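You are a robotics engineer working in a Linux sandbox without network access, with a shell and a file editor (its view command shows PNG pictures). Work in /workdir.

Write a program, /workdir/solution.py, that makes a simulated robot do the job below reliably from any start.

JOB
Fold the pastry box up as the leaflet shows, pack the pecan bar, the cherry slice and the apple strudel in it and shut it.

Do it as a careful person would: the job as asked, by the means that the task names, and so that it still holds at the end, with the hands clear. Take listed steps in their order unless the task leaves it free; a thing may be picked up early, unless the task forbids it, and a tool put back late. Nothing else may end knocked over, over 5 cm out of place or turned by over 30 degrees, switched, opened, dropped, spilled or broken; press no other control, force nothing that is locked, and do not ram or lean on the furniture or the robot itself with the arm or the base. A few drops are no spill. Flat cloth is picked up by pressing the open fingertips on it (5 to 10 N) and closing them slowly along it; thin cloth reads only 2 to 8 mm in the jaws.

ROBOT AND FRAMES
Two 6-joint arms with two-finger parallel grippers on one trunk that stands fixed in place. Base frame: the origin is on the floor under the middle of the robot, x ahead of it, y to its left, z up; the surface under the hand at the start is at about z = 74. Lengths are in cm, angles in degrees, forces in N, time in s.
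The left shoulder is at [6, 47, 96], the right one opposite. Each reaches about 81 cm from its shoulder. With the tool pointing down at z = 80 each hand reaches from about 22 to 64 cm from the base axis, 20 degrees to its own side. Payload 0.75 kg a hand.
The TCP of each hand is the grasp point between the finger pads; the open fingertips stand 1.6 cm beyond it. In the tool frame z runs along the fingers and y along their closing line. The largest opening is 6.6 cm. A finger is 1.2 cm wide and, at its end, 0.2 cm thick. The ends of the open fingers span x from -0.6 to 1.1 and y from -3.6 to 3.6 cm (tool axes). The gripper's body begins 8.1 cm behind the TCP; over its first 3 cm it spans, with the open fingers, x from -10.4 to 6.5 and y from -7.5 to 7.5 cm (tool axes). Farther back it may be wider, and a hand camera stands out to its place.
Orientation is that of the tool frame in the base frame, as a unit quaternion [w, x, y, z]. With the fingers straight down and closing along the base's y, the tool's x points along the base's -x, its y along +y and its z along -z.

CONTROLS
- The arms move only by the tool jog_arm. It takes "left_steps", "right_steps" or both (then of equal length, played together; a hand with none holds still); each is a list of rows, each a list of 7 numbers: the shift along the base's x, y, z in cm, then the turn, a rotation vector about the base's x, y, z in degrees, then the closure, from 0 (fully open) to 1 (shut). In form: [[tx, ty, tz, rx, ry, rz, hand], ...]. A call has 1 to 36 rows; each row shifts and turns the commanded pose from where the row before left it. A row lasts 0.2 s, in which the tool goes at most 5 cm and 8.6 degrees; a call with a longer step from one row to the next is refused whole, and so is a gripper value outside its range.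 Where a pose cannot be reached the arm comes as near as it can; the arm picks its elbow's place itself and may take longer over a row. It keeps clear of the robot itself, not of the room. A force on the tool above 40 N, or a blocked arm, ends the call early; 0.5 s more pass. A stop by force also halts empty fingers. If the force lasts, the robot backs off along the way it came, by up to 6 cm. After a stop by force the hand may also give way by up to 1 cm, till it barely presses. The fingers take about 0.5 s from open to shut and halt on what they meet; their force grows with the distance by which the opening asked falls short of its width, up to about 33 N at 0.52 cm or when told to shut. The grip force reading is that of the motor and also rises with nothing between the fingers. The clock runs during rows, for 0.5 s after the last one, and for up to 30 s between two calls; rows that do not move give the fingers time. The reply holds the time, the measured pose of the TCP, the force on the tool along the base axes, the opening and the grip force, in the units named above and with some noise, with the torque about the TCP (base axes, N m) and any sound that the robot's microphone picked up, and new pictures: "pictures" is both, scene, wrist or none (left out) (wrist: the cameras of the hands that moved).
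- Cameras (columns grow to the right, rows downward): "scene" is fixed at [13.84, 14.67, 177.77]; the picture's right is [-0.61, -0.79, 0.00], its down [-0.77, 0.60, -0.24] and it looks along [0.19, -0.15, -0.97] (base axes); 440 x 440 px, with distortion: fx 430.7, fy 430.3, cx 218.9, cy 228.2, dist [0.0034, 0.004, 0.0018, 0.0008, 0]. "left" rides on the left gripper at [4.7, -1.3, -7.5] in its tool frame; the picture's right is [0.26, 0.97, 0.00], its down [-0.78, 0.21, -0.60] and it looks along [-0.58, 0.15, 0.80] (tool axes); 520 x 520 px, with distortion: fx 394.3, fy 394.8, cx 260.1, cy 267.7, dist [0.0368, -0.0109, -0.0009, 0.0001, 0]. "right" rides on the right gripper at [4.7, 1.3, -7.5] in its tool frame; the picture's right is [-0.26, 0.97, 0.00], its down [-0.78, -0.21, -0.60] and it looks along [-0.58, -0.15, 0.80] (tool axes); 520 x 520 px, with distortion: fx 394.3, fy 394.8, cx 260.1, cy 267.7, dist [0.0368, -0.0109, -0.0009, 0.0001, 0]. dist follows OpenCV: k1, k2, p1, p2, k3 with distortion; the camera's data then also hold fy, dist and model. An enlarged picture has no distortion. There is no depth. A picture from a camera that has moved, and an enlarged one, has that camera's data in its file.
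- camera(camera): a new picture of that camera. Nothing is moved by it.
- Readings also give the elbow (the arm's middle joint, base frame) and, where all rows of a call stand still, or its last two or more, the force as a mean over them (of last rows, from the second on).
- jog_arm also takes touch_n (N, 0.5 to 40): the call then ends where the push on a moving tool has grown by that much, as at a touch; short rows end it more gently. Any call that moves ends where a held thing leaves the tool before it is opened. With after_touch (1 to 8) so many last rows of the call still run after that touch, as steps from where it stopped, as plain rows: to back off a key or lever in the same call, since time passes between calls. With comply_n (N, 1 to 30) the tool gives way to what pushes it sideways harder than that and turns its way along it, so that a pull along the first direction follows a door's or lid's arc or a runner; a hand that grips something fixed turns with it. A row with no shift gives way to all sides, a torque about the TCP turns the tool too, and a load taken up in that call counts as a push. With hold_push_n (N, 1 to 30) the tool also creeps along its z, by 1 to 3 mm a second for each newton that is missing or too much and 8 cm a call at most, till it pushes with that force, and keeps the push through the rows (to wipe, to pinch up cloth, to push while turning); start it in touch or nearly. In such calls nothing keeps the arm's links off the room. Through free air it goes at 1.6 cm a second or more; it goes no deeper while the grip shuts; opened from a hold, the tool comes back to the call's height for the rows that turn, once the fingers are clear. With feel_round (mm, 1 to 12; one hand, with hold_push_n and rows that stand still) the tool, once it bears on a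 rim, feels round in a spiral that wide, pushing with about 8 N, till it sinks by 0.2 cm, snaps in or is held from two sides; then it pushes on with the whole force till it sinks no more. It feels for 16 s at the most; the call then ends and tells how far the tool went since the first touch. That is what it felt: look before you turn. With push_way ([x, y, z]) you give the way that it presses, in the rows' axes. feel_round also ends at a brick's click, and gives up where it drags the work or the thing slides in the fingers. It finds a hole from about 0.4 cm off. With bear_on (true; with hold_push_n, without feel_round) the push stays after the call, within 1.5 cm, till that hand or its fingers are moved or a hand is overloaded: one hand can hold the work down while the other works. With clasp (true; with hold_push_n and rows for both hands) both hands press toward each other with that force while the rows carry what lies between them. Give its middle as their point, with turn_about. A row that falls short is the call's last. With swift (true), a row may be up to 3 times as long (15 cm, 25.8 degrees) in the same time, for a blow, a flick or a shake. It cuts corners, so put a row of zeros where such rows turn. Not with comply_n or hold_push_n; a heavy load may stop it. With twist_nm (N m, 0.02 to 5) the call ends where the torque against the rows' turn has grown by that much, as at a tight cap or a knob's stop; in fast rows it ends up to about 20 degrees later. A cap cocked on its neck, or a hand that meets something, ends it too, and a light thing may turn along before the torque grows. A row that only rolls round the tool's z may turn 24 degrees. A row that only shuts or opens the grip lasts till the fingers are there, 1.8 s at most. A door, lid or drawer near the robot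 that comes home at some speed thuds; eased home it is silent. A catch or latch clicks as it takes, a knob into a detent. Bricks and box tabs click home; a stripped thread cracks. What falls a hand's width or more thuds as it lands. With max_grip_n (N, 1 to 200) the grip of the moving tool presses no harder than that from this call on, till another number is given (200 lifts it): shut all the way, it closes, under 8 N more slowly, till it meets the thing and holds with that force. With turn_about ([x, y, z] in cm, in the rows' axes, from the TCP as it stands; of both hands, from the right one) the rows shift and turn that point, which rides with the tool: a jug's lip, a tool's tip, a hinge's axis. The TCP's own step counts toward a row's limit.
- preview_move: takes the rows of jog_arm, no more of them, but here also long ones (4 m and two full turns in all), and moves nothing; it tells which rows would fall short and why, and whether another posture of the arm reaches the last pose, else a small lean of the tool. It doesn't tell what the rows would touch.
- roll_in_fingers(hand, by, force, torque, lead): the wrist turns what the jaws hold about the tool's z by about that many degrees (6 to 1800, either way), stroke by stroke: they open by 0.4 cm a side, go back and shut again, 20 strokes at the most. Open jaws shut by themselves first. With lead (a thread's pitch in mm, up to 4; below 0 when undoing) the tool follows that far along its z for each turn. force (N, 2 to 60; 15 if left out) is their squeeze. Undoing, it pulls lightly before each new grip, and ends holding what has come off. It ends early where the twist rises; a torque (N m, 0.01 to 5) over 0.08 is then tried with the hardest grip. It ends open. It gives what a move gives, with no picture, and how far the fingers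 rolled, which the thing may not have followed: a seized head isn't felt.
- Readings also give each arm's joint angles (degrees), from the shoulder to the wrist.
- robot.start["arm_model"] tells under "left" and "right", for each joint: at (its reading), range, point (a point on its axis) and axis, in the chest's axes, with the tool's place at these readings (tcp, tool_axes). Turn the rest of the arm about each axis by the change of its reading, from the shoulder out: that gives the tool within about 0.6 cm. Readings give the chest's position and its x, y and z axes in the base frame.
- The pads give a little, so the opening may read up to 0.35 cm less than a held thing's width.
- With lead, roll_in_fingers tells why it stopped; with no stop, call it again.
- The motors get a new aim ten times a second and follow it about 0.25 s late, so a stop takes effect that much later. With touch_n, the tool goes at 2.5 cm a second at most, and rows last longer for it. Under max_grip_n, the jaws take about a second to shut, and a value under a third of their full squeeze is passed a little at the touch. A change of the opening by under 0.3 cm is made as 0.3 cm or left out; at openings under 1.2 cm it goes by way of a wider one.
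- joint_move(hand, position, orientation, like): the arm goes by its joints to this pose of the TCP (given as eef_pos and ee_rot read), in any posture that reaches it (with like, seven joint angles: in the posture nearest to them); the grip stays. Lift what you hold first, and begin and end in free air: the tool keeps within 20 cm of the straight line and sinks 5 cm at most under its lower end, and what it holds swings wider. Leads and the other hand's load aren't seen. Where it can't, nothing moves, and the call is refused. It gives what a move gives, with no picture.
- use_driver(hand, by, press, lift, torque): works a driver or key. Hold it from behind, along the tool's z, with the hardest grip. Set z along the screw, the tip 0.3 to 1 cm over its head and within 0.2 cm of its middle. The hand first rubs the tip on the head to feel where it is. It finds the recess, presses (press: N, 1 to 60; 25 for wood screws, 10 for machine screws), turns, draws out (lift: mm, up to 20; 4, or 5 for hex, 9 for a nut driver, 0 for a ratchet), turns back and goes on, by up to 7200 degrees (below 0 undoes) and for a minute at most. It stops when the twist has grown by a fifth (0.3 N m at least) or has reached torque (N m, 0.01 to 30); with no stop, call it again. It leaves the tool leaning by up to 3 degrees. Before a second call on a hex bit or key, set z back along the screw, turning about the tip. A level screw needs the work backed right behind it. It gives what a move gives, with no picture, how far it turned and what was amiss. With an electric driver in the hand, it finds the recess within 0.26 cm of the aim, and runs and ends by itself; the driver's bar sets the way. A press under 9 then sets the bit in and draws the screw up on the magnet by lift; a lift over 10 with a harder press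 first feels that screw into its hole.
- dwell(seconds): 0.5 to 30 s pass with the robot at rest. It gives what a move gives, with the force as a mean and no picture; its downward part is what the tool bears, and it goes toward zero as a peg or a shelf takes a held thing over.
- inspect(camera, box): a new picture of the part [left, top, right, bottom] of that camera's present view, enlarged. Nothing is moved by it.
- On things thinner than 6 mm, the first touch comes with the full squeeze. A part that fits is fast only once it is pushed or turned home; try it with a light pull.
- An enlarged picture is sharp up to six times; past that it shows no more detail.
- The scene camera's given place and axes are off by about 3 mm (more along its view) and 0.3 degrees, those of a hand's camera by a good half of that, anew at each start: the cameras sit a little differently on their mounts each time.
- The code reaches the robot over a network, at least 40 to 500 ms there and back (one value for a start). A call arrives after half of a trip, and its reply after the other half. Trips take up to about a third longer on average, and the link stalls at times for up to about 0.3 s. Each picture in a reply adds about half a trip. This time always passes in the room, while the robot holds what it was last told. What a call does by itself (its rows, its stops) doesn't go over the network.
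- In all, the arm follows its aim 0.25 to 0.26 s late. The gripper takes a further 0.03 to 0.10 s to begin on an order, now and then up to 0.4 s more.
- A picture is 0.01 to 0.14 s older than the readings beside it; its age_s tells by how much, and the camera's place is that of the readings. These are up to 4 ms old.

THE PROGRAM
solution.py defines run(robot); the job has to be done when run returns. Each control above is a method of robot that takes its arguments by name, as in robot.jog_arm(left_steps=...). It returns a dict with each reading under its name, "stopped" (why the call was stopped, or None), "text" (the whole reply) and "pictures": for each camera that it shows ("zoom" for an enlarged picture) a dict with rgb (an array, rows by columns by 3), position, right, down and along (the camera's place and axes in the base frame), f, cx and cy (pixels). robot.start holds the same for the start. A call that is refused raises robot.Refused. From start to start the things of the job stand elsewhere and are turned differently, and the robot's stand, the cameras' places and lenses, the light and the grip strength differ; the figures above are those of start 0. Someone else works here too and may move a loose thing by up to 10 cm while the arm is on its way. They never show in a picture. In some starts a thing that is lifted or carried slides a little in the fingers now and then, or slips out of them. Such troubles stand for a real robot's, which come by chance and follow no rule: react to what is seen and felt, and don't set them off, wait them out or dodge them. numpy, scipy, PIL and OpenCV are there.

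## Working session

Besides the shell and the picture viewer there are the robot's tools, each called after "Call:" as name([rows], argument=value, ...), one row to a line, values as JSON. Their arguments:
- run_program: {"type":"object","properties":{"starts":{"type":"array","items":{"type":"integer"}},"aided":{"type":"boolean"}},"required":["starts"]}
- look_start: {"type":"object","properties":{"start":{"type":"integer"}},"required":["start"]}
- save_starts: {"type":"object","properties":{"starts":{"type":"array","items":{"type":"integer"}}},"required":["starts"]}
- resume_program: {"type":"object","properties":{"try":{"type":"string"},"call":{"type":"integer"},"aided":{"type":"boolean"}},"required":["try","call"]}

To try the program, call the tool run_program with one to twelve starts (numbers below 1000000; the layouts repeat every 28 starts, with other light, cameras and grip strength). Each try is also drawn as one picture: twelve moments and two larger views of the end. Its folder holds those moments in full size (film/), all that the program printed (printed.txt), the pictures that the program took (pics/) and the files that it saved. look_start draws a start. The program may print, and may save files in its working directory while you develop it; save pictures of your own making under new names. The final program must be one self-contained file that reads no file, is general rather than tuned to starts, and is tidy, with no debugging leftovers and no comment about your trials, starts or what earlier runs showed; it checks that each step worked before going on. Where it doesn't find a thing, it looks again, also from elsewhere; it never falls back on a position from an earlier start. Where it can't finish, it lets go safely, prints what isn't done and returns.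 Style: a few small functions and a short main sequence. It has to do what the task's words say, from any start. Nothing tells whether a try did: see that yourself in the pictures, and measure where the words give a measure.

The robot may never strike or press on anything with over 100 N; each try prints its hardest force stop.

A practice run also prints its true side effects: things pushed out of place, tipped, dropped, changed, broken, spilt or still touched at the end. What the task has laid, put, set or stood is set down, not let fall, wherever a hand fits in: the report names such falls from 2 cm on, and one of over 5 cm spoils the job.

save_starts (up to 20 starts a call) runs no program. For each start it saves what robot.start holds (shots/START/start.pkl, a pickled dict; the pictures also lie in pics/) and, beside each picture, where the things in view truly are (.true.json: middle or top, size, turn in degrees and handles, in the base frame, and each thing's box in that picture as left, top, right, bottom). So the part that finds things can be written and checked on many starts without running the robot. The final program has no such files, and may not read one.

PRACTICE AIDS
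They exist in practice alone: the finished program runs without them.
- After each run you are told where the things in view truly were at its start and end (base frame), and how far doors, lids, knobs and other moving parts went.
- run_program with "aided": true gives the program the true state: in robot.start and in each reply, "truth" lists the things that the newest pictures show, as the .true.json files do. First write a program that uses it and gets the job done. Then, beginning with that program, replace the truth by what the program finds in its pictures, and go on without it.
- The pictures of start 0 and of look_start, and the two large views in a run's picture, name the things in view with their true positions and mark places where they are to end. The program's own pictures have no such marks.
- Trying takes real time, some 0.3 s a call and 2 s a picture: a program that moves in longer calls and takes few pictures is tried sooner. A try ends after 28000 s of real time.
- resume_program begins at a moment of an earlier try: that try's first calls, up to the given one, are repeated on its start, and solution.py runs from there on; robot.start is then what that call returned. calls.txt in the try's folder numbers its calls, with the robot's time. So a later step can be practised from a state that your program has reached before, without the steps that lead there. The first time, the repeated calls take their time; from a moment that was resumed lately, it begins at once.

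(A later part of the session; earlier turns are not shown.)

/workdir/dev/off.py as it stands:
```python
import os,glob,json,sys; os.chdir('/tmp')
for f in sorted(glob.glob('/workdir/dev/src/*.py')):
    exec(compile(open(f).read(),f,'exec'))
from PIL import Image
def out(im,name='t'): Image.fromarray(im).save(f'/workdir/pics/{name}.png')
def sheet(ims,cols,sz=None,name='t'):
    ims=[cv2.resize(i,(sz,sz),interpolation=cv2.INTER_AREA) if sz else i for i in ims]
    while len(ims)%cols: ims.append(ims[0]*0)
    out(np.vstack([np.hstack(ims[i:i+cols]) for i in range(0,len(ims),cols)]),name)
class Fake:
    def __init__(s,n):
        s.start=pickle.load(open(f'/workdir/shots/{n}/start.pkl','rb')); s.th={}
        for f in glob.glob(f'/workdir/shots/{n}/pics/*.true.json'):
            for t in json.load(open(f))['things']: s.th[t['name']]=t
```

```bash
cd /workdir/dev; ls; wc -l src/*; cat fin.py
```

```text
b.sh
dry.py
ds.py
ds2.py
e1.py
e10.py
e10_apple.pkl
e10_cherr.pkl
e11.pkl
e11.py
e12.py
e13.py
e13_0.pkl
e13_1.pkl
e14.py
e15.py
e16.py
e17.py
e18.py
e19.py
e2.py
e20.py
e3.py
e4.py
e5.py
e6.py
e7.py
e8.pkl
e8.py
e9.py
ed.py
fin.py
final.py
k.py
kin.py
l.sh
last.sh
lay.py
lead.py
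lib0.py
lk.sh
m1.py
m2.py
mall.py
mk.sh
mont.py
mtest.py
off.py
ortho.py
pry.py
pry2.py
reach.py
reach2.py
rep.py
rep2.py
res.py
resume.py
s.sh
src
src_089
src_092
src_097
src_099
src_100
src_old
t.py
tools.py
vis.py
wings.py
  123 src/10_geo.py
  317 src/20_vis.py
   55 src/25_pastry.py
  263 src/30_arm.py
  212 src/40_fold.py
  152 src/50_crease.py
  213 src/60_walls.py
  111 src/70_pack.py
  114 src/75_lid.py
  148 src/78_main.py
   75 src/90_dev.py
 1783 total
"""Builds the final program: the sources without their #dev lines."""
import ast, builtins, glob, re, sys
text = ''
for f in sorted(glob.glob('/workdir/dev/src/[1-7]*.py')):
    text += ''.join(l for l in open(f) if not l.rstrip().endswith('#dev')).strip('\n') + '\n\n\n'
text = re.sub(r'\n{4,}', '\n\n\n', text).rstrip('\n') + '\n'
tree = ast.parse(text)
defined, used = set(), set()
for n in ast.walk(tree):
    if isinstance(n, (ast.FunctionDef, ast.ClassDef)): defined.add(n.name)
    elif isinstance(n, ast.Name): (defined if isinstance(n.ctx, ast.Store) else used).add(n.id)
    elif isinstance(n, ast.Attribute): (defined if isinstance(n.ctx, ast.Store) else used).add('.' + n.attr)
    elif isinstance(n, ast.arg): defined.add(n.arg)
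    elif isinstance(n, ast.alias): defined.add(n.asname or n.name)
    elif isinstance(n, ast.ExceptHandler) and n.name: defined.add(n.name)
print('undefined', sorted(u for u in used if u[0] != '.' and u not in defined and not hasattr(builtins, u)))
print('unused', sorted(d for d in defined if d not in used and '.' + d not in used and d not in ('_', 'run', '__init__')))
for fn in ast.walk(tree):
    if isinstance(fn, ast.FunctionDef):
        names = [n for n in ast.walk(fn) if isinstance(n, ast.Name)]
        local = {n.id for n in names if isinstance(n.ctx, ast.Store)} | {a.arg for a in fn.args.args}
        left = local - {n.id for n in names if isinstance(n.ctx, ast.Load)} - {'_'}
        if left: print('  unused in', fn.name, left)
print('dev words', re.findall(r'#dev|\bmark\(|\bshot\(|\btrace\(|HOOK|NOTE|truth|\blog\(\'|open\(', text))
print(text.count('\n'), 'lines; longest', max(map(len, text.split('\n'))))
open(sys.argv[1] if len(sys.argv) > 1 else '/workdir/solution.py', 'w').write(text)
```

```bash
cd /workdir/dev; python3 fin.py; cat /workdir/solution.py | sed -n 1,520p
```

```text
undefined []
unused []
dev words []
1683 lines; longest 132
"""Folds the pastry box, packs the three pastries in it and shuts it.

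Lengths are in cm and angles in degrees. The box's own frame has its origin under the middle of
the base, X across the box, Y toward the lid and Z up.
"""
import contextlib
import copy
import re

import cv2
import numpy as np
from scipy.spatial.transform import Rotation

TABLE = 74.0
UP = np.array([0.0, 0.0, 1.0])


class Trouble(Exception):
    """A step did not work."""


# ---------------------------------------------------------------- geometry and the arms' joints
def rv(v):
    angle = np.linalg.norm(v) * np.pi / 180
    if angle < 1e-12:
        return np.eye(3)
    x, y, z = unit(v)
    cross = np.array([[0, -z, y], [z, 0, -x], [-y, x, 0]])
    return np.eye(3) + np.sin(angle) * cross + (1 - np.cos(angle)) * cross @ cross


def rvec(R):
    return Rotation.from_matrix(R).as_rotvec(degrees=True)


def Ry(a):
    return rv([0, a, 0])


def Rz(a):
    return rv([0, 0, a])


def sind(a):
    return np.sin(np.radians(a))


def cosd(a):
    return np.cos(np.radians(a))


def atand(y, x):
    return np.degrees(np.arctan2(y, x))


def unit(v):
    return np.asarray(v, float) / np.linalg.norm(v)


def frame(z, y):
    """The tool's axes with the fingers along z and the closing line as near to y as can be."""
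    z = unit(z)
    y = unit(y - z * (z @ y))
    return np.column_stack([np.cross(y, z), y, z])


SHOULDER = {'left': np.array([6, 47, 96.0]), 'right': np.array([6, -47, 96.0])}
SENSE = {'left': np.array([-1, 1, 1, -1, 1, -1]), 'right': np.ones(6)}
UPPER_ARM, CRANK, FOREARM, WRIST = np.hypot(30, 6), atand(6, 30), 30.0, 20.0
LIMITS = np.array([[-175, 175], [-104, 70], [CRANK + 6, 178], [-175, 175], [4, 126], [-175, 175]])


def chain(hand, q):
    """Elbow, wrist, TCP and tool axes at these joint angles."""
    q = q * SENSE[hand]
    elbow = SHOULDER[hand] + UPPER_ARM * (Rz(q[0]) @ Ry(q[1] + CRANK))[:, 2]
    forearm = Rz(q[0]) @ Ry(q[1] + q[2])
    wrist = elbow + FOREARM * forearm[:, 2]
    R = forearm @ Rz(q[3]) @ Ry(q[4]) @ Rz(q[5])
    return elbow, wrist, wrist + WRIST * R[:, 2], R


def fk(hand, q):
    return chain(hand, q)[2:]


def ik(hand, p, R):
    """Joint angles for a pose; beyond reach, those of the stretched arm."""
    d = p - WRIST * R[:, 2] - SHOULDER[hand]
    bend = np.degrees(np.arccos(np.clip((d @ d - UPPER_ARM ** 2 - FOREARM ** 2) / (2 * UPPER_ARM * FOREARM), -1, 1)))
    lean = atand(np.hypot(d[0], d[1]), d[2]) - atand(FOREARM * sind(bend), UPPER_ARM + FOREARM * cosd(bend))
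    swing = atand(d[1], d[0])
    W = (Rz(swing) @ Ry(lean + bend)).T @ R
    return SENSE[hand] * [swing, lean - CRANK, bend + CRANK, atand(W[1, 2], W[0, 2]),
                          atand(np.hypot(W[0, 2], W[1, 2]), W[2, 2]), atand(W[2, 1], -W[2, 0])]


def leeway(q):
    """Degrees to the nearest joint limit, an almost straight elbow counting for less; below 0 is out of reach."""
    return min((q - LIMITS[:, 0]).min(), (LIMITS[:, 1] - q).min(), ((q[2] - CRANK) ** 2 - 36) / 60)


def jacobian(hand, q):
    """Turn and shift of the tool for one degree of each joint."""
    p, R = fk(hand, q)
    moved = [fk(hand, q + 0.01 * e) for e in np.eye(6)]
    return 100 * np.array([[*rvec(R2 @ R.T), *(p2 - p)] for p2, R2 in moved]).T


def fingertip(side=0, opening=0.0):
    """The inner edge of a fingertip (side 1 or -1), or the point between both, in the tool frame."""
    return np.array([0.42, side * opening / 2, 1.6])


def put(point, place, R):
    """The pose, with axes R, that has the given point of the tool at the given place."""
    return np.asarray(place, float) - R @ point, R


# ---------------------------------------------------------------- the box and how it is seen
THICK = 0.3


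def symmetric(half):
    return half + [(-x, y) for x, y in half[::-1]]


def box_panels():
    """name: (parent, point on its crease, crease axis, outline), all on the flat blank."""
    tab = [(2.9, -18.4), (3.1, -18.7), (6.15, -18.7), (6.35, -18.4)]
    panels = {
        'base': (None, (0, 0), (1, 0), symmetric([(8.4, -8.9), (8.4, 8.9)])),
        'front': ('base', (0, -8.9), (-1, 0), symmetric([(8.55, -13.4), (8.55, -8.9)])),
        'top': ('front', (0, -13.4), (-1, 0), symmetric([(8.15, -14.1), (8.15, -13.4)])),
        'inner': ('top', (0, -14.1), (-1, 0), symmetric(tab + [(7.85, -18.4), (8.1, -14.1)])),
        'back': ('base', (0, 8.9), (1, 0), symmetric([(8.4, 8.9), (8.4, 13.4)])),
        'lid': ('back', (0, 13.4), (1, 0), symmetric([(7.95, 13.4), (7.95, 30.2)])),
        'flap': ('lid', (0, 30.2), (1, 0), symmetric([(7.5, 30.2), (6.3, 33.9)]))}
    wing = [(7.95, 14.05), (8.7, 14.2), (9.9, 14.8), (10.85, 15.7), (11.45, 16.85), (11.65, 18.1),
            (11.65, 28.1), (7.95, 29.5)]
    for s, name in ((-1, 'left'), (1, 'right')):
        def flip(points):
            return [(s * x, y) for x, y in points][::s]
        panels[name] = ('base', (s * 8.4, 0), (0, -s),
                        flip([(8.4, -8.6), (12.9, -8.6), (12.9, 8.6), (8.4, 8.6)]))
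        panels[name + ' front ear'] = (name, (0, -8.6), (-1, 0), flip(
            [(8.73, -14.4), (11.72, -14.4), (12.72, -12.4), (12.72, -8.6), (8.73, -8.6)]))
        panels[name + ' back ear'] = (name, (0, 8.6), (1, 0), flip(
            [(8.73, 8.6), (12.72, 8.6), (12.72, 11.8), (11.72, 13.8), (8.73, 13.8)]))
        panels[name + ' wing'] = ('lid', (s * 7.95, 0), (0, -s), flip(wing))
    return panels


PANELS = box_panels()
NAMES = list(PANELS)
CREASES = NAMES[1:]
SLOTS = [[(x0, -8.45), (x0, -8.0), (x1, -8.0), (x1, -8.45)] for x0, x1 in ((-6.45, -2.8), (2.8, 6.45))]


def chart_cells(points):
    return (np.asarray(points)[..., :2] + (14, 20)) * 40


def draw_chart():
    chart = np.full((2240, 1120), 255, np.uint8)
    for i, name in enumerate(NAMES):
        cv2.fillPoly(chart, [np.int32(chart_cells(PANELS[name][3]))], i)
    return chart


CHART = draw_chart()


def panel_at(points):
    cell = np.clip(np.nan_to_num(chart_cells(points)), 0, (1119, 2239)).astype(int)
    return CHART[cell[..., 1], cell[..., 0]]


def rim_samples(step=0.25):
    """Points along all rims: panel, place, outward normal, panel on the other side (or 255)."""
    rows = []
    for i, outline in [(i, PANELS[n][3]) for i, n in enumerate(NAMES)] + [(0, s) for s in SLOTS]:
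        outline = np.array(outline, float)
        for a, b in zip(outline, np.roll(outline, -1, 0)):
            n = max(1, int(np.linalg.norm(b - a) / step))
            out = unit([b[1] - a[1], a[0] - b[0]])
            for t in (np.arange(n) + 0.5) / n:
                p = a + t * (b - a)
                other = panel_at(p + 0.08 * out)
                rows.append([i, *p, *out, 255 if other == i else other])
    rows = np.array(rows)
    return rows[:, 0].astype(int), rows[:, 1:3], rows[:, 3:5], rows[:, 5].astype(int)


RIM_PANEL, RIM_POINT, RIM_OUT, RIM_OTHER = rim_samples()


def descends(name, ancestor):
    return name is not None and (name == ancestor or descends(PANELS[name][0], ancestor))


class Box:
    """Pose of the box and the angles of its creases."""

    def __init__(self, p, R, angles=None):
        self.p, self.R = np.array(p, float), np.array(R, float)
        self.angles = dict(angles or {n: 0.0 for n in NAMES})

    def bent(self, angles):
        return Box(self.p, self.R, {**self.angles, **angles})

    def yaw(self):
        return atand(self.R[1, 0], self.R[0, 0])

    def frames(self):
        """name: (rotation, shift) that takes a point of the flat blank to where it is now."""
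        out = {}
        for name, (parent, point, axis, _) in PANELS.items():
            R, p = out[parent] if parent else (self.R, self.p)
            turn, pivot = rv(np.array([*axis, 0]) * self.angles[name]), np.array([*point, THICK / 2])
            out[name] = (R @ turn, p + R @ (pivot - turn @ pivot))
        return out

    def point(self, xyz, name='base'):
        R, p = self.frames()[name]
        return np.asarray(xyz, float) @ R.T + p

    def stepped(self, step, centre):
        """Moved by step: turn about centre (3), shift (3), then each crease."""
        turn = rv(step[:3])
        box = Box(centre + turn @ (self.p - centre) + step[3:6], turn @ self.R, self.angles)
        for name, change in zip(CREASES, step[6:]):
            box.angles[name] += change
        return box

    def edges(self, eye):
        """The edges seen from eye: points, directions, weights, panels."""
        frames = self.frames()
        R = np.array([frames[n][0] for n in NAMES])
        p = np.array([frames[n][1] for n in NAMES])
        local_eye = np.einsum('kji,kj->ki', R, eye - p)
        view = local_eye[RIM_PANEL]
        rim_seen = ((view[:, :2] - RIM_POINT) * RIM_OUT).sum(1) > 0
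        bend = np.array([self.angles[n] for n in NAMES])[np.maximum(RIM_PANEL, RIM_OTHER % 255)]
        crease = RIM_OTHER != 255
        points, weights, index = [], [], []
        for z, face_seen in ((THICK, view[:, 2] > THICK), (0.0, view[:, 2] < 0)):
            weight = np.where(face_seen != rim_seen, 1.0, 0.5 * face_seen)
            weight = np.where(crease, 0.4 * face_seen * (bend > 30), weight)
            inset = crease * (z / 2) * np.tan(np.radians(np.clip(bend, 0, 110) / 2))
            keep = np.flatnonzero(weight > 0)
            points.append(np.column_stack([RIM_POINT - inset[:, None] * RIM_OUT, np.full(len(bend), z)])[keep])
            weights.append(weight[keep])
            index.append(keep)
        points, weights, index = map(np.concatenate, (points, weights, index))
        panel = RIM_PANEL[index]
        along = np.column_stack([-RIM_OUT[index, 1], RIM_OUT[index, 0], 0 * index])
        points = np.einsum('nij,nj->ni', R[panel], points) + p[panel]
        along = np.einsum('nij,nj->ni', R[panel], along)
        seen = np.ones(len(points), bool)
        for k in range(len(NAMES)):
            local = (points - p[k]) @ R[k]
            face = THICK if local_eye[k, 2] > THICK / 2 else 0.0
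            t = (face - local[:, 2]) / (local_eye[k, 2] - local[:, 2] + 1e-9)
            hit = local + t[:, None] * (local_eye[k] - local)
            seen &= ~((t > 0.004) & (t < 1) & (panel_at(hit) == k) & (panel != k))
        return points[seen], along[seen], weights[seen], panel[seen]

    def motions(self, points, panel, centre):
        """How the points move with each entry of a step."""
        rad, frames = np.pi / 180, self.frames()
        columns = [rad * np.cross(e, points - centre) for e in np.eye(3)]
        columns += [np.tile(e, (len(points), 1)) for e in np.eye(3)]
        for name in CREASES:
            _, point, axis, _ = PANELS[name]
            R, p = frames[name]
            carried = np.array([descends(n, name) for n in NAMES])[panel]
            columns.append(rad * carried[:, None] * np.cross(R @ [*axis, 0], points - R @ [*point, THICK / 2] - p))
        return np.stack(columns, -1)


def finger_corners(side, opening):
    return np.array([(x, side * (opening / 2 + y), z) for z, xs, ys in
                     ((1.6, (-0.07, 0.9), (0, 0.2)), (-6.2, (-1.7, 2.5), (0, 3.5))) for x in xs for y in ys])


class View:
    """An undistorted picture with its camera, and maps of how edge-like each pixel is.

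    What lies behind the hidden things, each given by its corners, is left out."""
    TURNS = 12

    def __init__(self, picture, eye, axes, hidden):
        self.eye, self.axes = eye, axes
        self.f = np.array([picture['f'], picture.get('fy', picture['f'])])
        self.c = np.array([picture['cx'], picture['cy']])
        K = np.array([[self.f[0], 0, self.c[0]], [0, self.f[1], self.c[1]], [0, 0, 1]])
        dist = np.array(picture.get('dist', np.zeros(5)), float)
        self.rgb = cv2.undistort(np.ascontiguousarray(picture['rgb'], np.uint8), K, dist)
        self.size = np.array(self.rgb.shape[1::-1])
        self.clear = np.zeros(self.rgb.shape[:2], np.uint8)
        self.clear[8:-8, 6:-6] = 1
        for corners in hidden:
            mask = cv2.fillConvexPoly(np.zeros_like(self.clear), cv2.convexHull(np.int32(self.pixels(corners))), 1)
            self.clear[cv2.dilate(mask, np.ones((23, 23))) > 0] = 0
        self.tensor = self.edge_tensor()
        self.maps = {}

    def pixels(self, points):
        q = (np.asarray(points, float) - self.eye) @ self.axes
        return q[..., :2] / np.maximum(q[..., 2:], 0.3) * self.f + self.c

    def edge_tensor(self):
        log = np.log(cv2.GaussianBlur(np.float32(self.rgb), (0, 0), 0.9) + 12)
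        r, g, b = cv2.split(log)
        xx = yy = xy = 0
        for channel in ((r + g + b) / 3, 3.5 * (r - g), 1.5 * (g - b)):
            dx, dy = (cv2.Sobel(channel, cv2.CV_32F, i, 1 - i, scale=1 / 8) for i in (1, 0))
            xx, yy, xy = xx + dx * dx, yy + dy * dy, xy + dx * dy
        return np.dstack([xx - yy, 2 * xy, xx + yy]) * self.clear[..., None]

    def edge_maps(self, blur):
        """For each direction of an edge's normal, how near each pixel is to such an edge (0 to 1)."""
        if blur not in self.maps:
            shrink = max(1, blur // 2)
            maps = []
            for a in np.arange(self.TURNS) * 2 * np.pi / self.TURNS:
                m = self.tensor @ np.float32([np.cos(a), np.sin(a), -0.4]) / 0.6
                m = np.maximum(m, 0) / (self.tensor[..., 2] + 0.035 ** 2)
                m = cv2.dilate(cv2.blur(m, (3, 3)), np.ones((shrink + 1 - shrink % 2,) * 2))[::shrink, ::shrink]
                maps.append(cv2.GaussianBlur(m, (0, 0), 0.6 * blur / shrink))
            maps = np.array(maps)
            maps[:, [0, -1]] = maps[:, :, [0, -1]] = 0
            self.maps[blur] = maps, shrink
        return self.maps[blur]

    def linearised(self, box, centre, margin=0):
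        """Pixels of the box's edges, their normals, weights and how they move with a step."""
        points, along, weight, panel = box.edges(self.eye)
        uv = self.pixels(points)
        keep = ((points - self.eye) @ self.axes[:, 2] > 2) & (uv > -margin).all(1) & (uv < self.size + margin).all(1)
        if not margin:
            cell = np.clip(uv, 0, self.size - 1).astype(int)
            keep &= self.clear[cell[:, 1], cell[:, 0]] > 0
        points, along, weight, panel, uv = (a[keep] for a in (points, along, weight, panel, uv))
        q = (points - self.eye) @ self.axes
        project = (self.axes.T[None, :2] - (q[:, :2] / q[:, 2:])[..., None] * self.axes[:, 2]) \
            * (self.f / q[:, 2:])[..., None]
        tangent = np.einsum('nij,nj->ni', project, along)
        length = np.linalg.norm(tangent, axis=1) + 1e-9
        normal = np.column_stack([-tangent[:, 1], tangent[:, 0]]) / length[:, None]
        return uv, normal, weight * np.sqrt(length / 25), project @ box.motions(points, panel, centre)


def search(view, box, centre, prior, blurs, rng):
    """The step, drawn from ever narrower clouds, that lays the box's edges best on the picture's."""
    mean, cov, stiffness = np.zeros(len(prior)), prior, np.linalg.inv(prior)
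    for blur in blurs:
        uv, normal, weight, moves = view.linearised(box.stepped(mean, centre), centre, 4 * blur)
        if len(uv) < 10:
            break
        pick = rng.permutation(len(uv))[:260]
        weight = weight[pick] * len(uv) / len(pick)
        maps, shrink = view.edge_maps(blur)
        turn = np.round(atand(normal[pick, 1], normal[pick, 0]) / 180 * View.TURNS).astype(int) % View.TURNS
        base, flat = mean, np.float32(moves[pick].transpose(2, 1, 0).reshape(len(mean), -1))
        for count in (2500, 800, 800):
            steps = rng.multivariate_normal(mean, cov, count, method='cholesky')
            cell = ((np.float32(steps - base) @ flat).reshape(count, 2, -1) + np.float32(uv[pick].T)) / shrink + 0.5
            u, v = (np.clip(cell[:, i], 0, maps.shape[2 - i] - 1).astype(np.int32) for i in (0, 1))
            score = maps[turn, v, u] @ weight - 0.7 * ((steps @ stiffness) * steps).sum(1)
            best = steps[np.argsort(-score)[:40]]
            mean, cov = best.mean(0), 0.9 * np.cov(best.T) + 0.25 * cov
    return mean


def polish(view, box, centre, prior, step):
    """Least squares on the nearest edges: the step, its covariance, and the points' support and weight."""
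    stiffness = np.linalg.inv(prior)
    for reach in (7, 5, 4, 3, 3):
        uv, normal, weight, moves = view.linearised(box.stepped(step, centre), centre)
        if len(uv) < 10:
            return step, prior, 0 * weight, weight
        offsets = np.arange(-reach, reach + 0.1, 0.5)
        at = np.float32(uv[:, None] + offsets[:, None] * normal[:, None])
        tensor = cv2.remap(view.tensor, at[..., 0], at[..., 1], cv2.INTER_LINEAR)
        nx, ny = normal.T
        power = np.einsum('nkc,cn->nk', tensor, [nx * nx - ny * ny, 2 * nx * ny, 0 * nx - 0.4]).clip(0) / 0.6
        peak = np.zeros_like(power, bool)
        peak[:, 1:-1] = (power[:, 1:-1] >= power[:, :-2]) & (power[:, 1:-1] > power[:, 2:])
        strength = peak * power / (tensor[..., 2] + 0.025 ** 2) * np.exp(-2 * (offsets / reach) ** 2)
        miss, support = offsets[strength.argmax(1)], strength.max(1)
        J, w = np.einsum('ni,nip->np', normal, moves), 0.1 * weight * support
        H = (J.T * w) @ J + stiffness
        step = step + np.linalg.solve(H, J.T @ (w * miss) - stiffness @ step)
    return step, np.linalg.inv(H), support, weight


def fit(view, box, centre, prior, tries=3):
    """A score, the step from this box to the one in the picture, its covariance, and the share of edges found."""
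    rng, found = np.random.default_rng(0), []
    for attempt in range(tries + 1):
        step = np.zeros(len(prior))
        if attempt:
            step = search(view, box, centre, prior, (16, 8, 4, 2)[(attempt - 1) % 3:], rng)
        step, cov, support, weight = polish(view, box, centre, prior, step)
        backward = max(0, -4 - min(box.stepped(step, centre).angles.values()))
        score = (support - 0.1) @ weight - 0.7 * step @ np.linalg.solve(prior, step) - 6 * backward
        found.append((score, step, cov, support @ weight / (weight.sum() + 10)))
    return max(found, key=lambda f: f[0])


def candidates(view, box, reach, turn, count=6):
    """The likeliest places of the box within reach and turn of the given one."""
    maps, shrink = view.edge_maps(16)
    maps = maps - 0.8 * maps.mean(0)
    ticks = np.arange(-reach, reach + 0.1, 1.2)
    shifts = np.array([(x, y, 0) for x in ticks for y in ticks])
    found = []
    for yaw in np.arange(-turn, turn + 0.1, 4):
        turned = Box(box.p, Rz(yaw) @ box.R, box.angles)
        points, along, weight, _ = (a[::7] for a in turned.edges(view.eye))
        uv = view.pixels(points + shifts[:, None])
        tangent = view.pixels(points + 0.1 * along + shifts[:, None]) - uv
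        way = np.round(atand(tangent[..., 0], -tangent[..., 1]) / 180 * View.TURNS).astype(int) % View.TURNS
        u, v = (np.clip(uv[..., i] / shrink + 0.5, 0, maps.shape[2 - i] - 1).astype(int) for i in (0, 1))
        score = maps[way, v, u] @ weight
        found += [(score[i], yaw, shifts[i]) for i in np.argsort(-score)[:12]]
    best = []
    for _, yaw, shift in sorted(found, key=lambda f: -f[0]):
        if len(best) < count and all(np.linalg.norm(shift - s) + abs(yaw - y) / 3 > 4 for y, s in best):
            best.append((yaw, shift))
    return [Box(box.p + shift, Rz(yaw) @ box.R, box.angles) for yaw, shift in best]


# ---------------------------------------------------------------- the pastries and how they are seen
PASTRIES = {'pecan bar': 2.4, 'cherry slice': 2.3, 'apple strudel': 2.8}
GRID = 0.25


def ramp(x, low, high):
    return np.clip((x - low) / (high - low), 0, 1)


def relief(image):
    return image - cv2.GaussianBlur(image, (0, 0), 2)


def tints(view):
    """Redness, yellowness and brightness of each pixel; where the red is washed out, the redness is guessed."""
    r, g, b = cv2.split(np.log(cv2.GaussianBlur(np.float32(view.rgb), (0, 0), 0.8) + 8))
    return np.dstack([np.where(r > np.log(255), np.maximum(r - g, 0.4 * (g - b)), r - g), g - b, g])


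def stencil(yaw, margin):
    """A pastry's outline, grown by a margin, with its short axis along yaw."""
    ticks = np.arange(-28, 29) * GRID
    across, along = np.abs(np.dstack(np.meshgrid(ticks, ticks, indexing='ij')) @ Rz(yaw)[:2, :2]).transpose(2, 0, 1)
    return np.float32(ramp(np.minimum(1.95 - across, 5 - along) + margin, -GRID / 2, GRID / 2))


def spot(view, wood, name, centre, reach, least):
    """The middle of a pastry and the turn of its short axis, if it is seen within reach of centre.

    Its colours are judged against those of the table's wood."""
    ticks = np.arange(-reach - 7, reach + 7, GRID)
    points = centre + np.dstack([*np.meshgrid(ticks, ticks, indexing='ij'), np.zeros((len(ticks),) * 2)])
    u, v = np.float32(view.pixels(points)).transpose(2, 0, 1)
    red, yellow, light = cv2.split(cv2.remap(tints(view) - wood, u, v, cv2.INTER_LINEAR))
    clear = np.float32(cv2.remap(view.clear, u, v, cv2.INTER_NEAREST))
    lattice = clear * ramp(relief(light), 0.03, 0.1) * ramp(-relief(red), 0, 0.04) \
        * ramp(relief(yellow), -0.02, 0.02) * ramp(red + yellow, -0.05, 0.05)
    glaze = ramp(red - 0.6 * yellow, 0.05, 0.12)
    dough = ramp(yellow - red, 0.08, 0.18) * ramp(yellow, 0, 0.08) * ramp(red, -0.3, -0.2)
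    like = clear * {'pecan bar': glaze, 'cherry slice': np.maximum(glaze, lattice), 'apple strudel': dough}[name]
    found = []
    for yaw in range(0, 180, 2):
        body = stencil(yaw, 0)
        ring, core = stencil(yaw, 0.8) - body, stencil(yaw, -0.6)
        score = cv2.filter2D(like, -1, body / body.sum() - 0.6 * ring / ring.sum())
        score += 0.4 * cv2.filter2D(1 - clear, -1, body / body.sum())
        latticed = ramp(cv2.filter2D(lattice, -1, core / core.sum()), 0.06, 0.17)
        score -= 0.5 * (1 - latticed if name == 'cherry slice' else latticed)
        i = np.unravel_index(score.argmax(), score.shape)
        found.append((score[i], points[i], yaw))
    score, middle, yaw = max(found, key=lambda f: f[0])
    return (middle, yaw) if score > least else None


# ---------------------------------------------------------------- the arms
OPEN = 6.6
FRICTION = np.array([0.08, 0.68, 0.38, 0.15, 0.2, 0.15])
GIVE = np.array([0.7, 0.19, 0.19, 0.9, 0.13, 2.0])


class Arm:
    """Moves one hand in true poses: makes up for its joints' offsets, sag and friction."""

    def __init__(self, cell, hand):
        self.cell, self.hand = cell, hand
        self.errors = np.zeros(12)
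        self.grip = 0.0
        self.forget_aim()

    def read(self, name):
        return np.array(self.cell.reply[f'{self.hand}_{name}'], float)

    def read_pose(self):
        return self.read('eef_pos'), Rotation.from_quat(np.roll(self.read('ee_rot'), -1)).as_matrix()

    def read_joints(self):
        return ik(self.hand, *self.read_pose())

    def forget_aim(self):
        """After a stop the robot holds the hand where it is, by an aim that can only be guessed."""
        self.q, self.load, self.way, self.trim = self.read_joints(), np.zeros(3), np.zeros(6), np.zeros(6)
        self.sent, self.guessed = self.aim(self.q), True

    def true(self, q):
        p, R = fk(self.hand, q + self.errors[:6])
```

```bash
cd /workdir/dev; (timeout 570 python3 dry.py 0 1 2 3 4 5 6 7 8 9 10 11 12 13 > /tmp/dry_a.txt 2>&1 &) ; timeout 570 python3 dry.py 14 15 16 17 18 19 20 21 22 23 24 25 26 27 > /tmp/dry_b.txt 2>&1; sleep 5; tail -30 /tmp/dry_a.txt /tmp/dry_b.txt | cut -c1-200
```

```text
tail: option used in invalid context -- 3
```

```bash
cat /tmp/dry_a.txt /tmp/dry_b.txt | cut -c1-200 | tail -n 70; pgrep -fa dry.py
```

```text
0 (39,14.5,-11|5.5) (39,10.0,0|7.6) (41,4.0,0|4.3)  
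1 (39,16.0,-11|3.7) (39,10.0,0|5.2) (41,4.5,-1|2.7)  
2 (39,14.5,-11|7.3) (39,10.0,0|10.6) (41,4.0,0|8.6)  
3 (39,14.5,-11|17.5) (39,10.0,0|17.7) (41,4.0,0|13.8)  
4 (39,14.5,-11|11.6) (39,10.0,0|14.5) (41,4.0,0|11.5)  
5 (39,14.5,-11|17.2) (39,10.0,0|19.4) (41,4.0,0|16.1)  
6 (39,16.5,-11|4.7) (39,10.0,0|5.2) (41,5.0,-2|2.7)  
7 (39,14.5,-11|7.1) (39,10.0,0|12.0) (41,4.0,0|8.3)  
8 (39,14.5,-11|3.0) (39,10.0,0|4.7) (41,4.0,0|2.6) lee:survey=2.6 lee:lay_pastry=3.5 
9 (39,14.5,-11|5.7) (39,10.0,0|7.4) (41,4.0,0|5.8) lee:take_pastry=5.0 
10 (39,14.5,-11|14.2) (39,10.0,0|15.2) (41,4.0,0|13.8)  
11 (39,14.5,-11|6.4) (39,10.0,0|8.3) (41,4.0,0|6.1)  
12 (39,19.5,-11|1.6) (39,11.0,0|0.7) (41,9.0,-10|2.4) lee:survey=3.9 lee:creaseright wing=3.7 lee:fold_earinner=5.0 tray:lift_front=0.5 lee:take_pastry=3.5 lee:lay_pastry=3.3 
13 (39,19.5,-11|1.8) (39,11.5,0|0.8) (41,9.0,-10|2.3) lee:creaseright wing=3.7 lee:fold_earinner=5.0 
14 (39,14.5,-11|3.7) (39,10.0,0|5.6) (41,4.0,0|3.6)  
15 (39,14.5,-11|8.3) (39,10.0,0|9.7) (41,4.0,0|6.1)  
16 (39,14.5,-11|9.9) (39,10.0,0|11.3) (41,4.0,0|7.5)  
17 (39,14.5,-11|11.9) (39,10.0,0|15.0) (41,4.0,0|11.3)  
18 (39,14.5,-11|6.5) (39,10.0,0|8.8) (41,4.0,0|5.5)  
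19 (39,20.5,-11|0.7) (39,12.0,0|0.2) (41,9.5,-11|2.3) lee:creaseright wing=2.8 lee:fold_earinner=3.4 tray:lift_front=-0.2 
20 (39,14.5,-11|11.9) (39,10.0,0|13.9) (41,4.0,0|11.9) lee:survey=1.1 lee:take_pastry=4.4 lee:lay_pastry=3.8 
21 (39,14.5,-11|3.3) (39,10.0,0|5.2) (41,4.0,0|3.0)  
22 (39,14.5,-11|5.9) (39,10.0,0|6.8) (41,4.0,0|4.8)  
23 (39,14.5,-11|10.0) (39,10.0,0|11.7) (41,4.0,0|9.9)  
24 (39,14.5,-11|8.5) (39,10.0,0|9.8) (41,4.0,0|6.1)  
25 (39,15.5,-11|3.7) (39,10.0,0|5.8) (41,4.0,0|3.0)  
26 (39,14.5,-11|11.0) (39,10.0,0|12.2) (41,4.0,0|9.8)  
27 (39,14.5,-11|23.9) (39,10.0,0|25.1) (41,4.0,0|23.6)  
```

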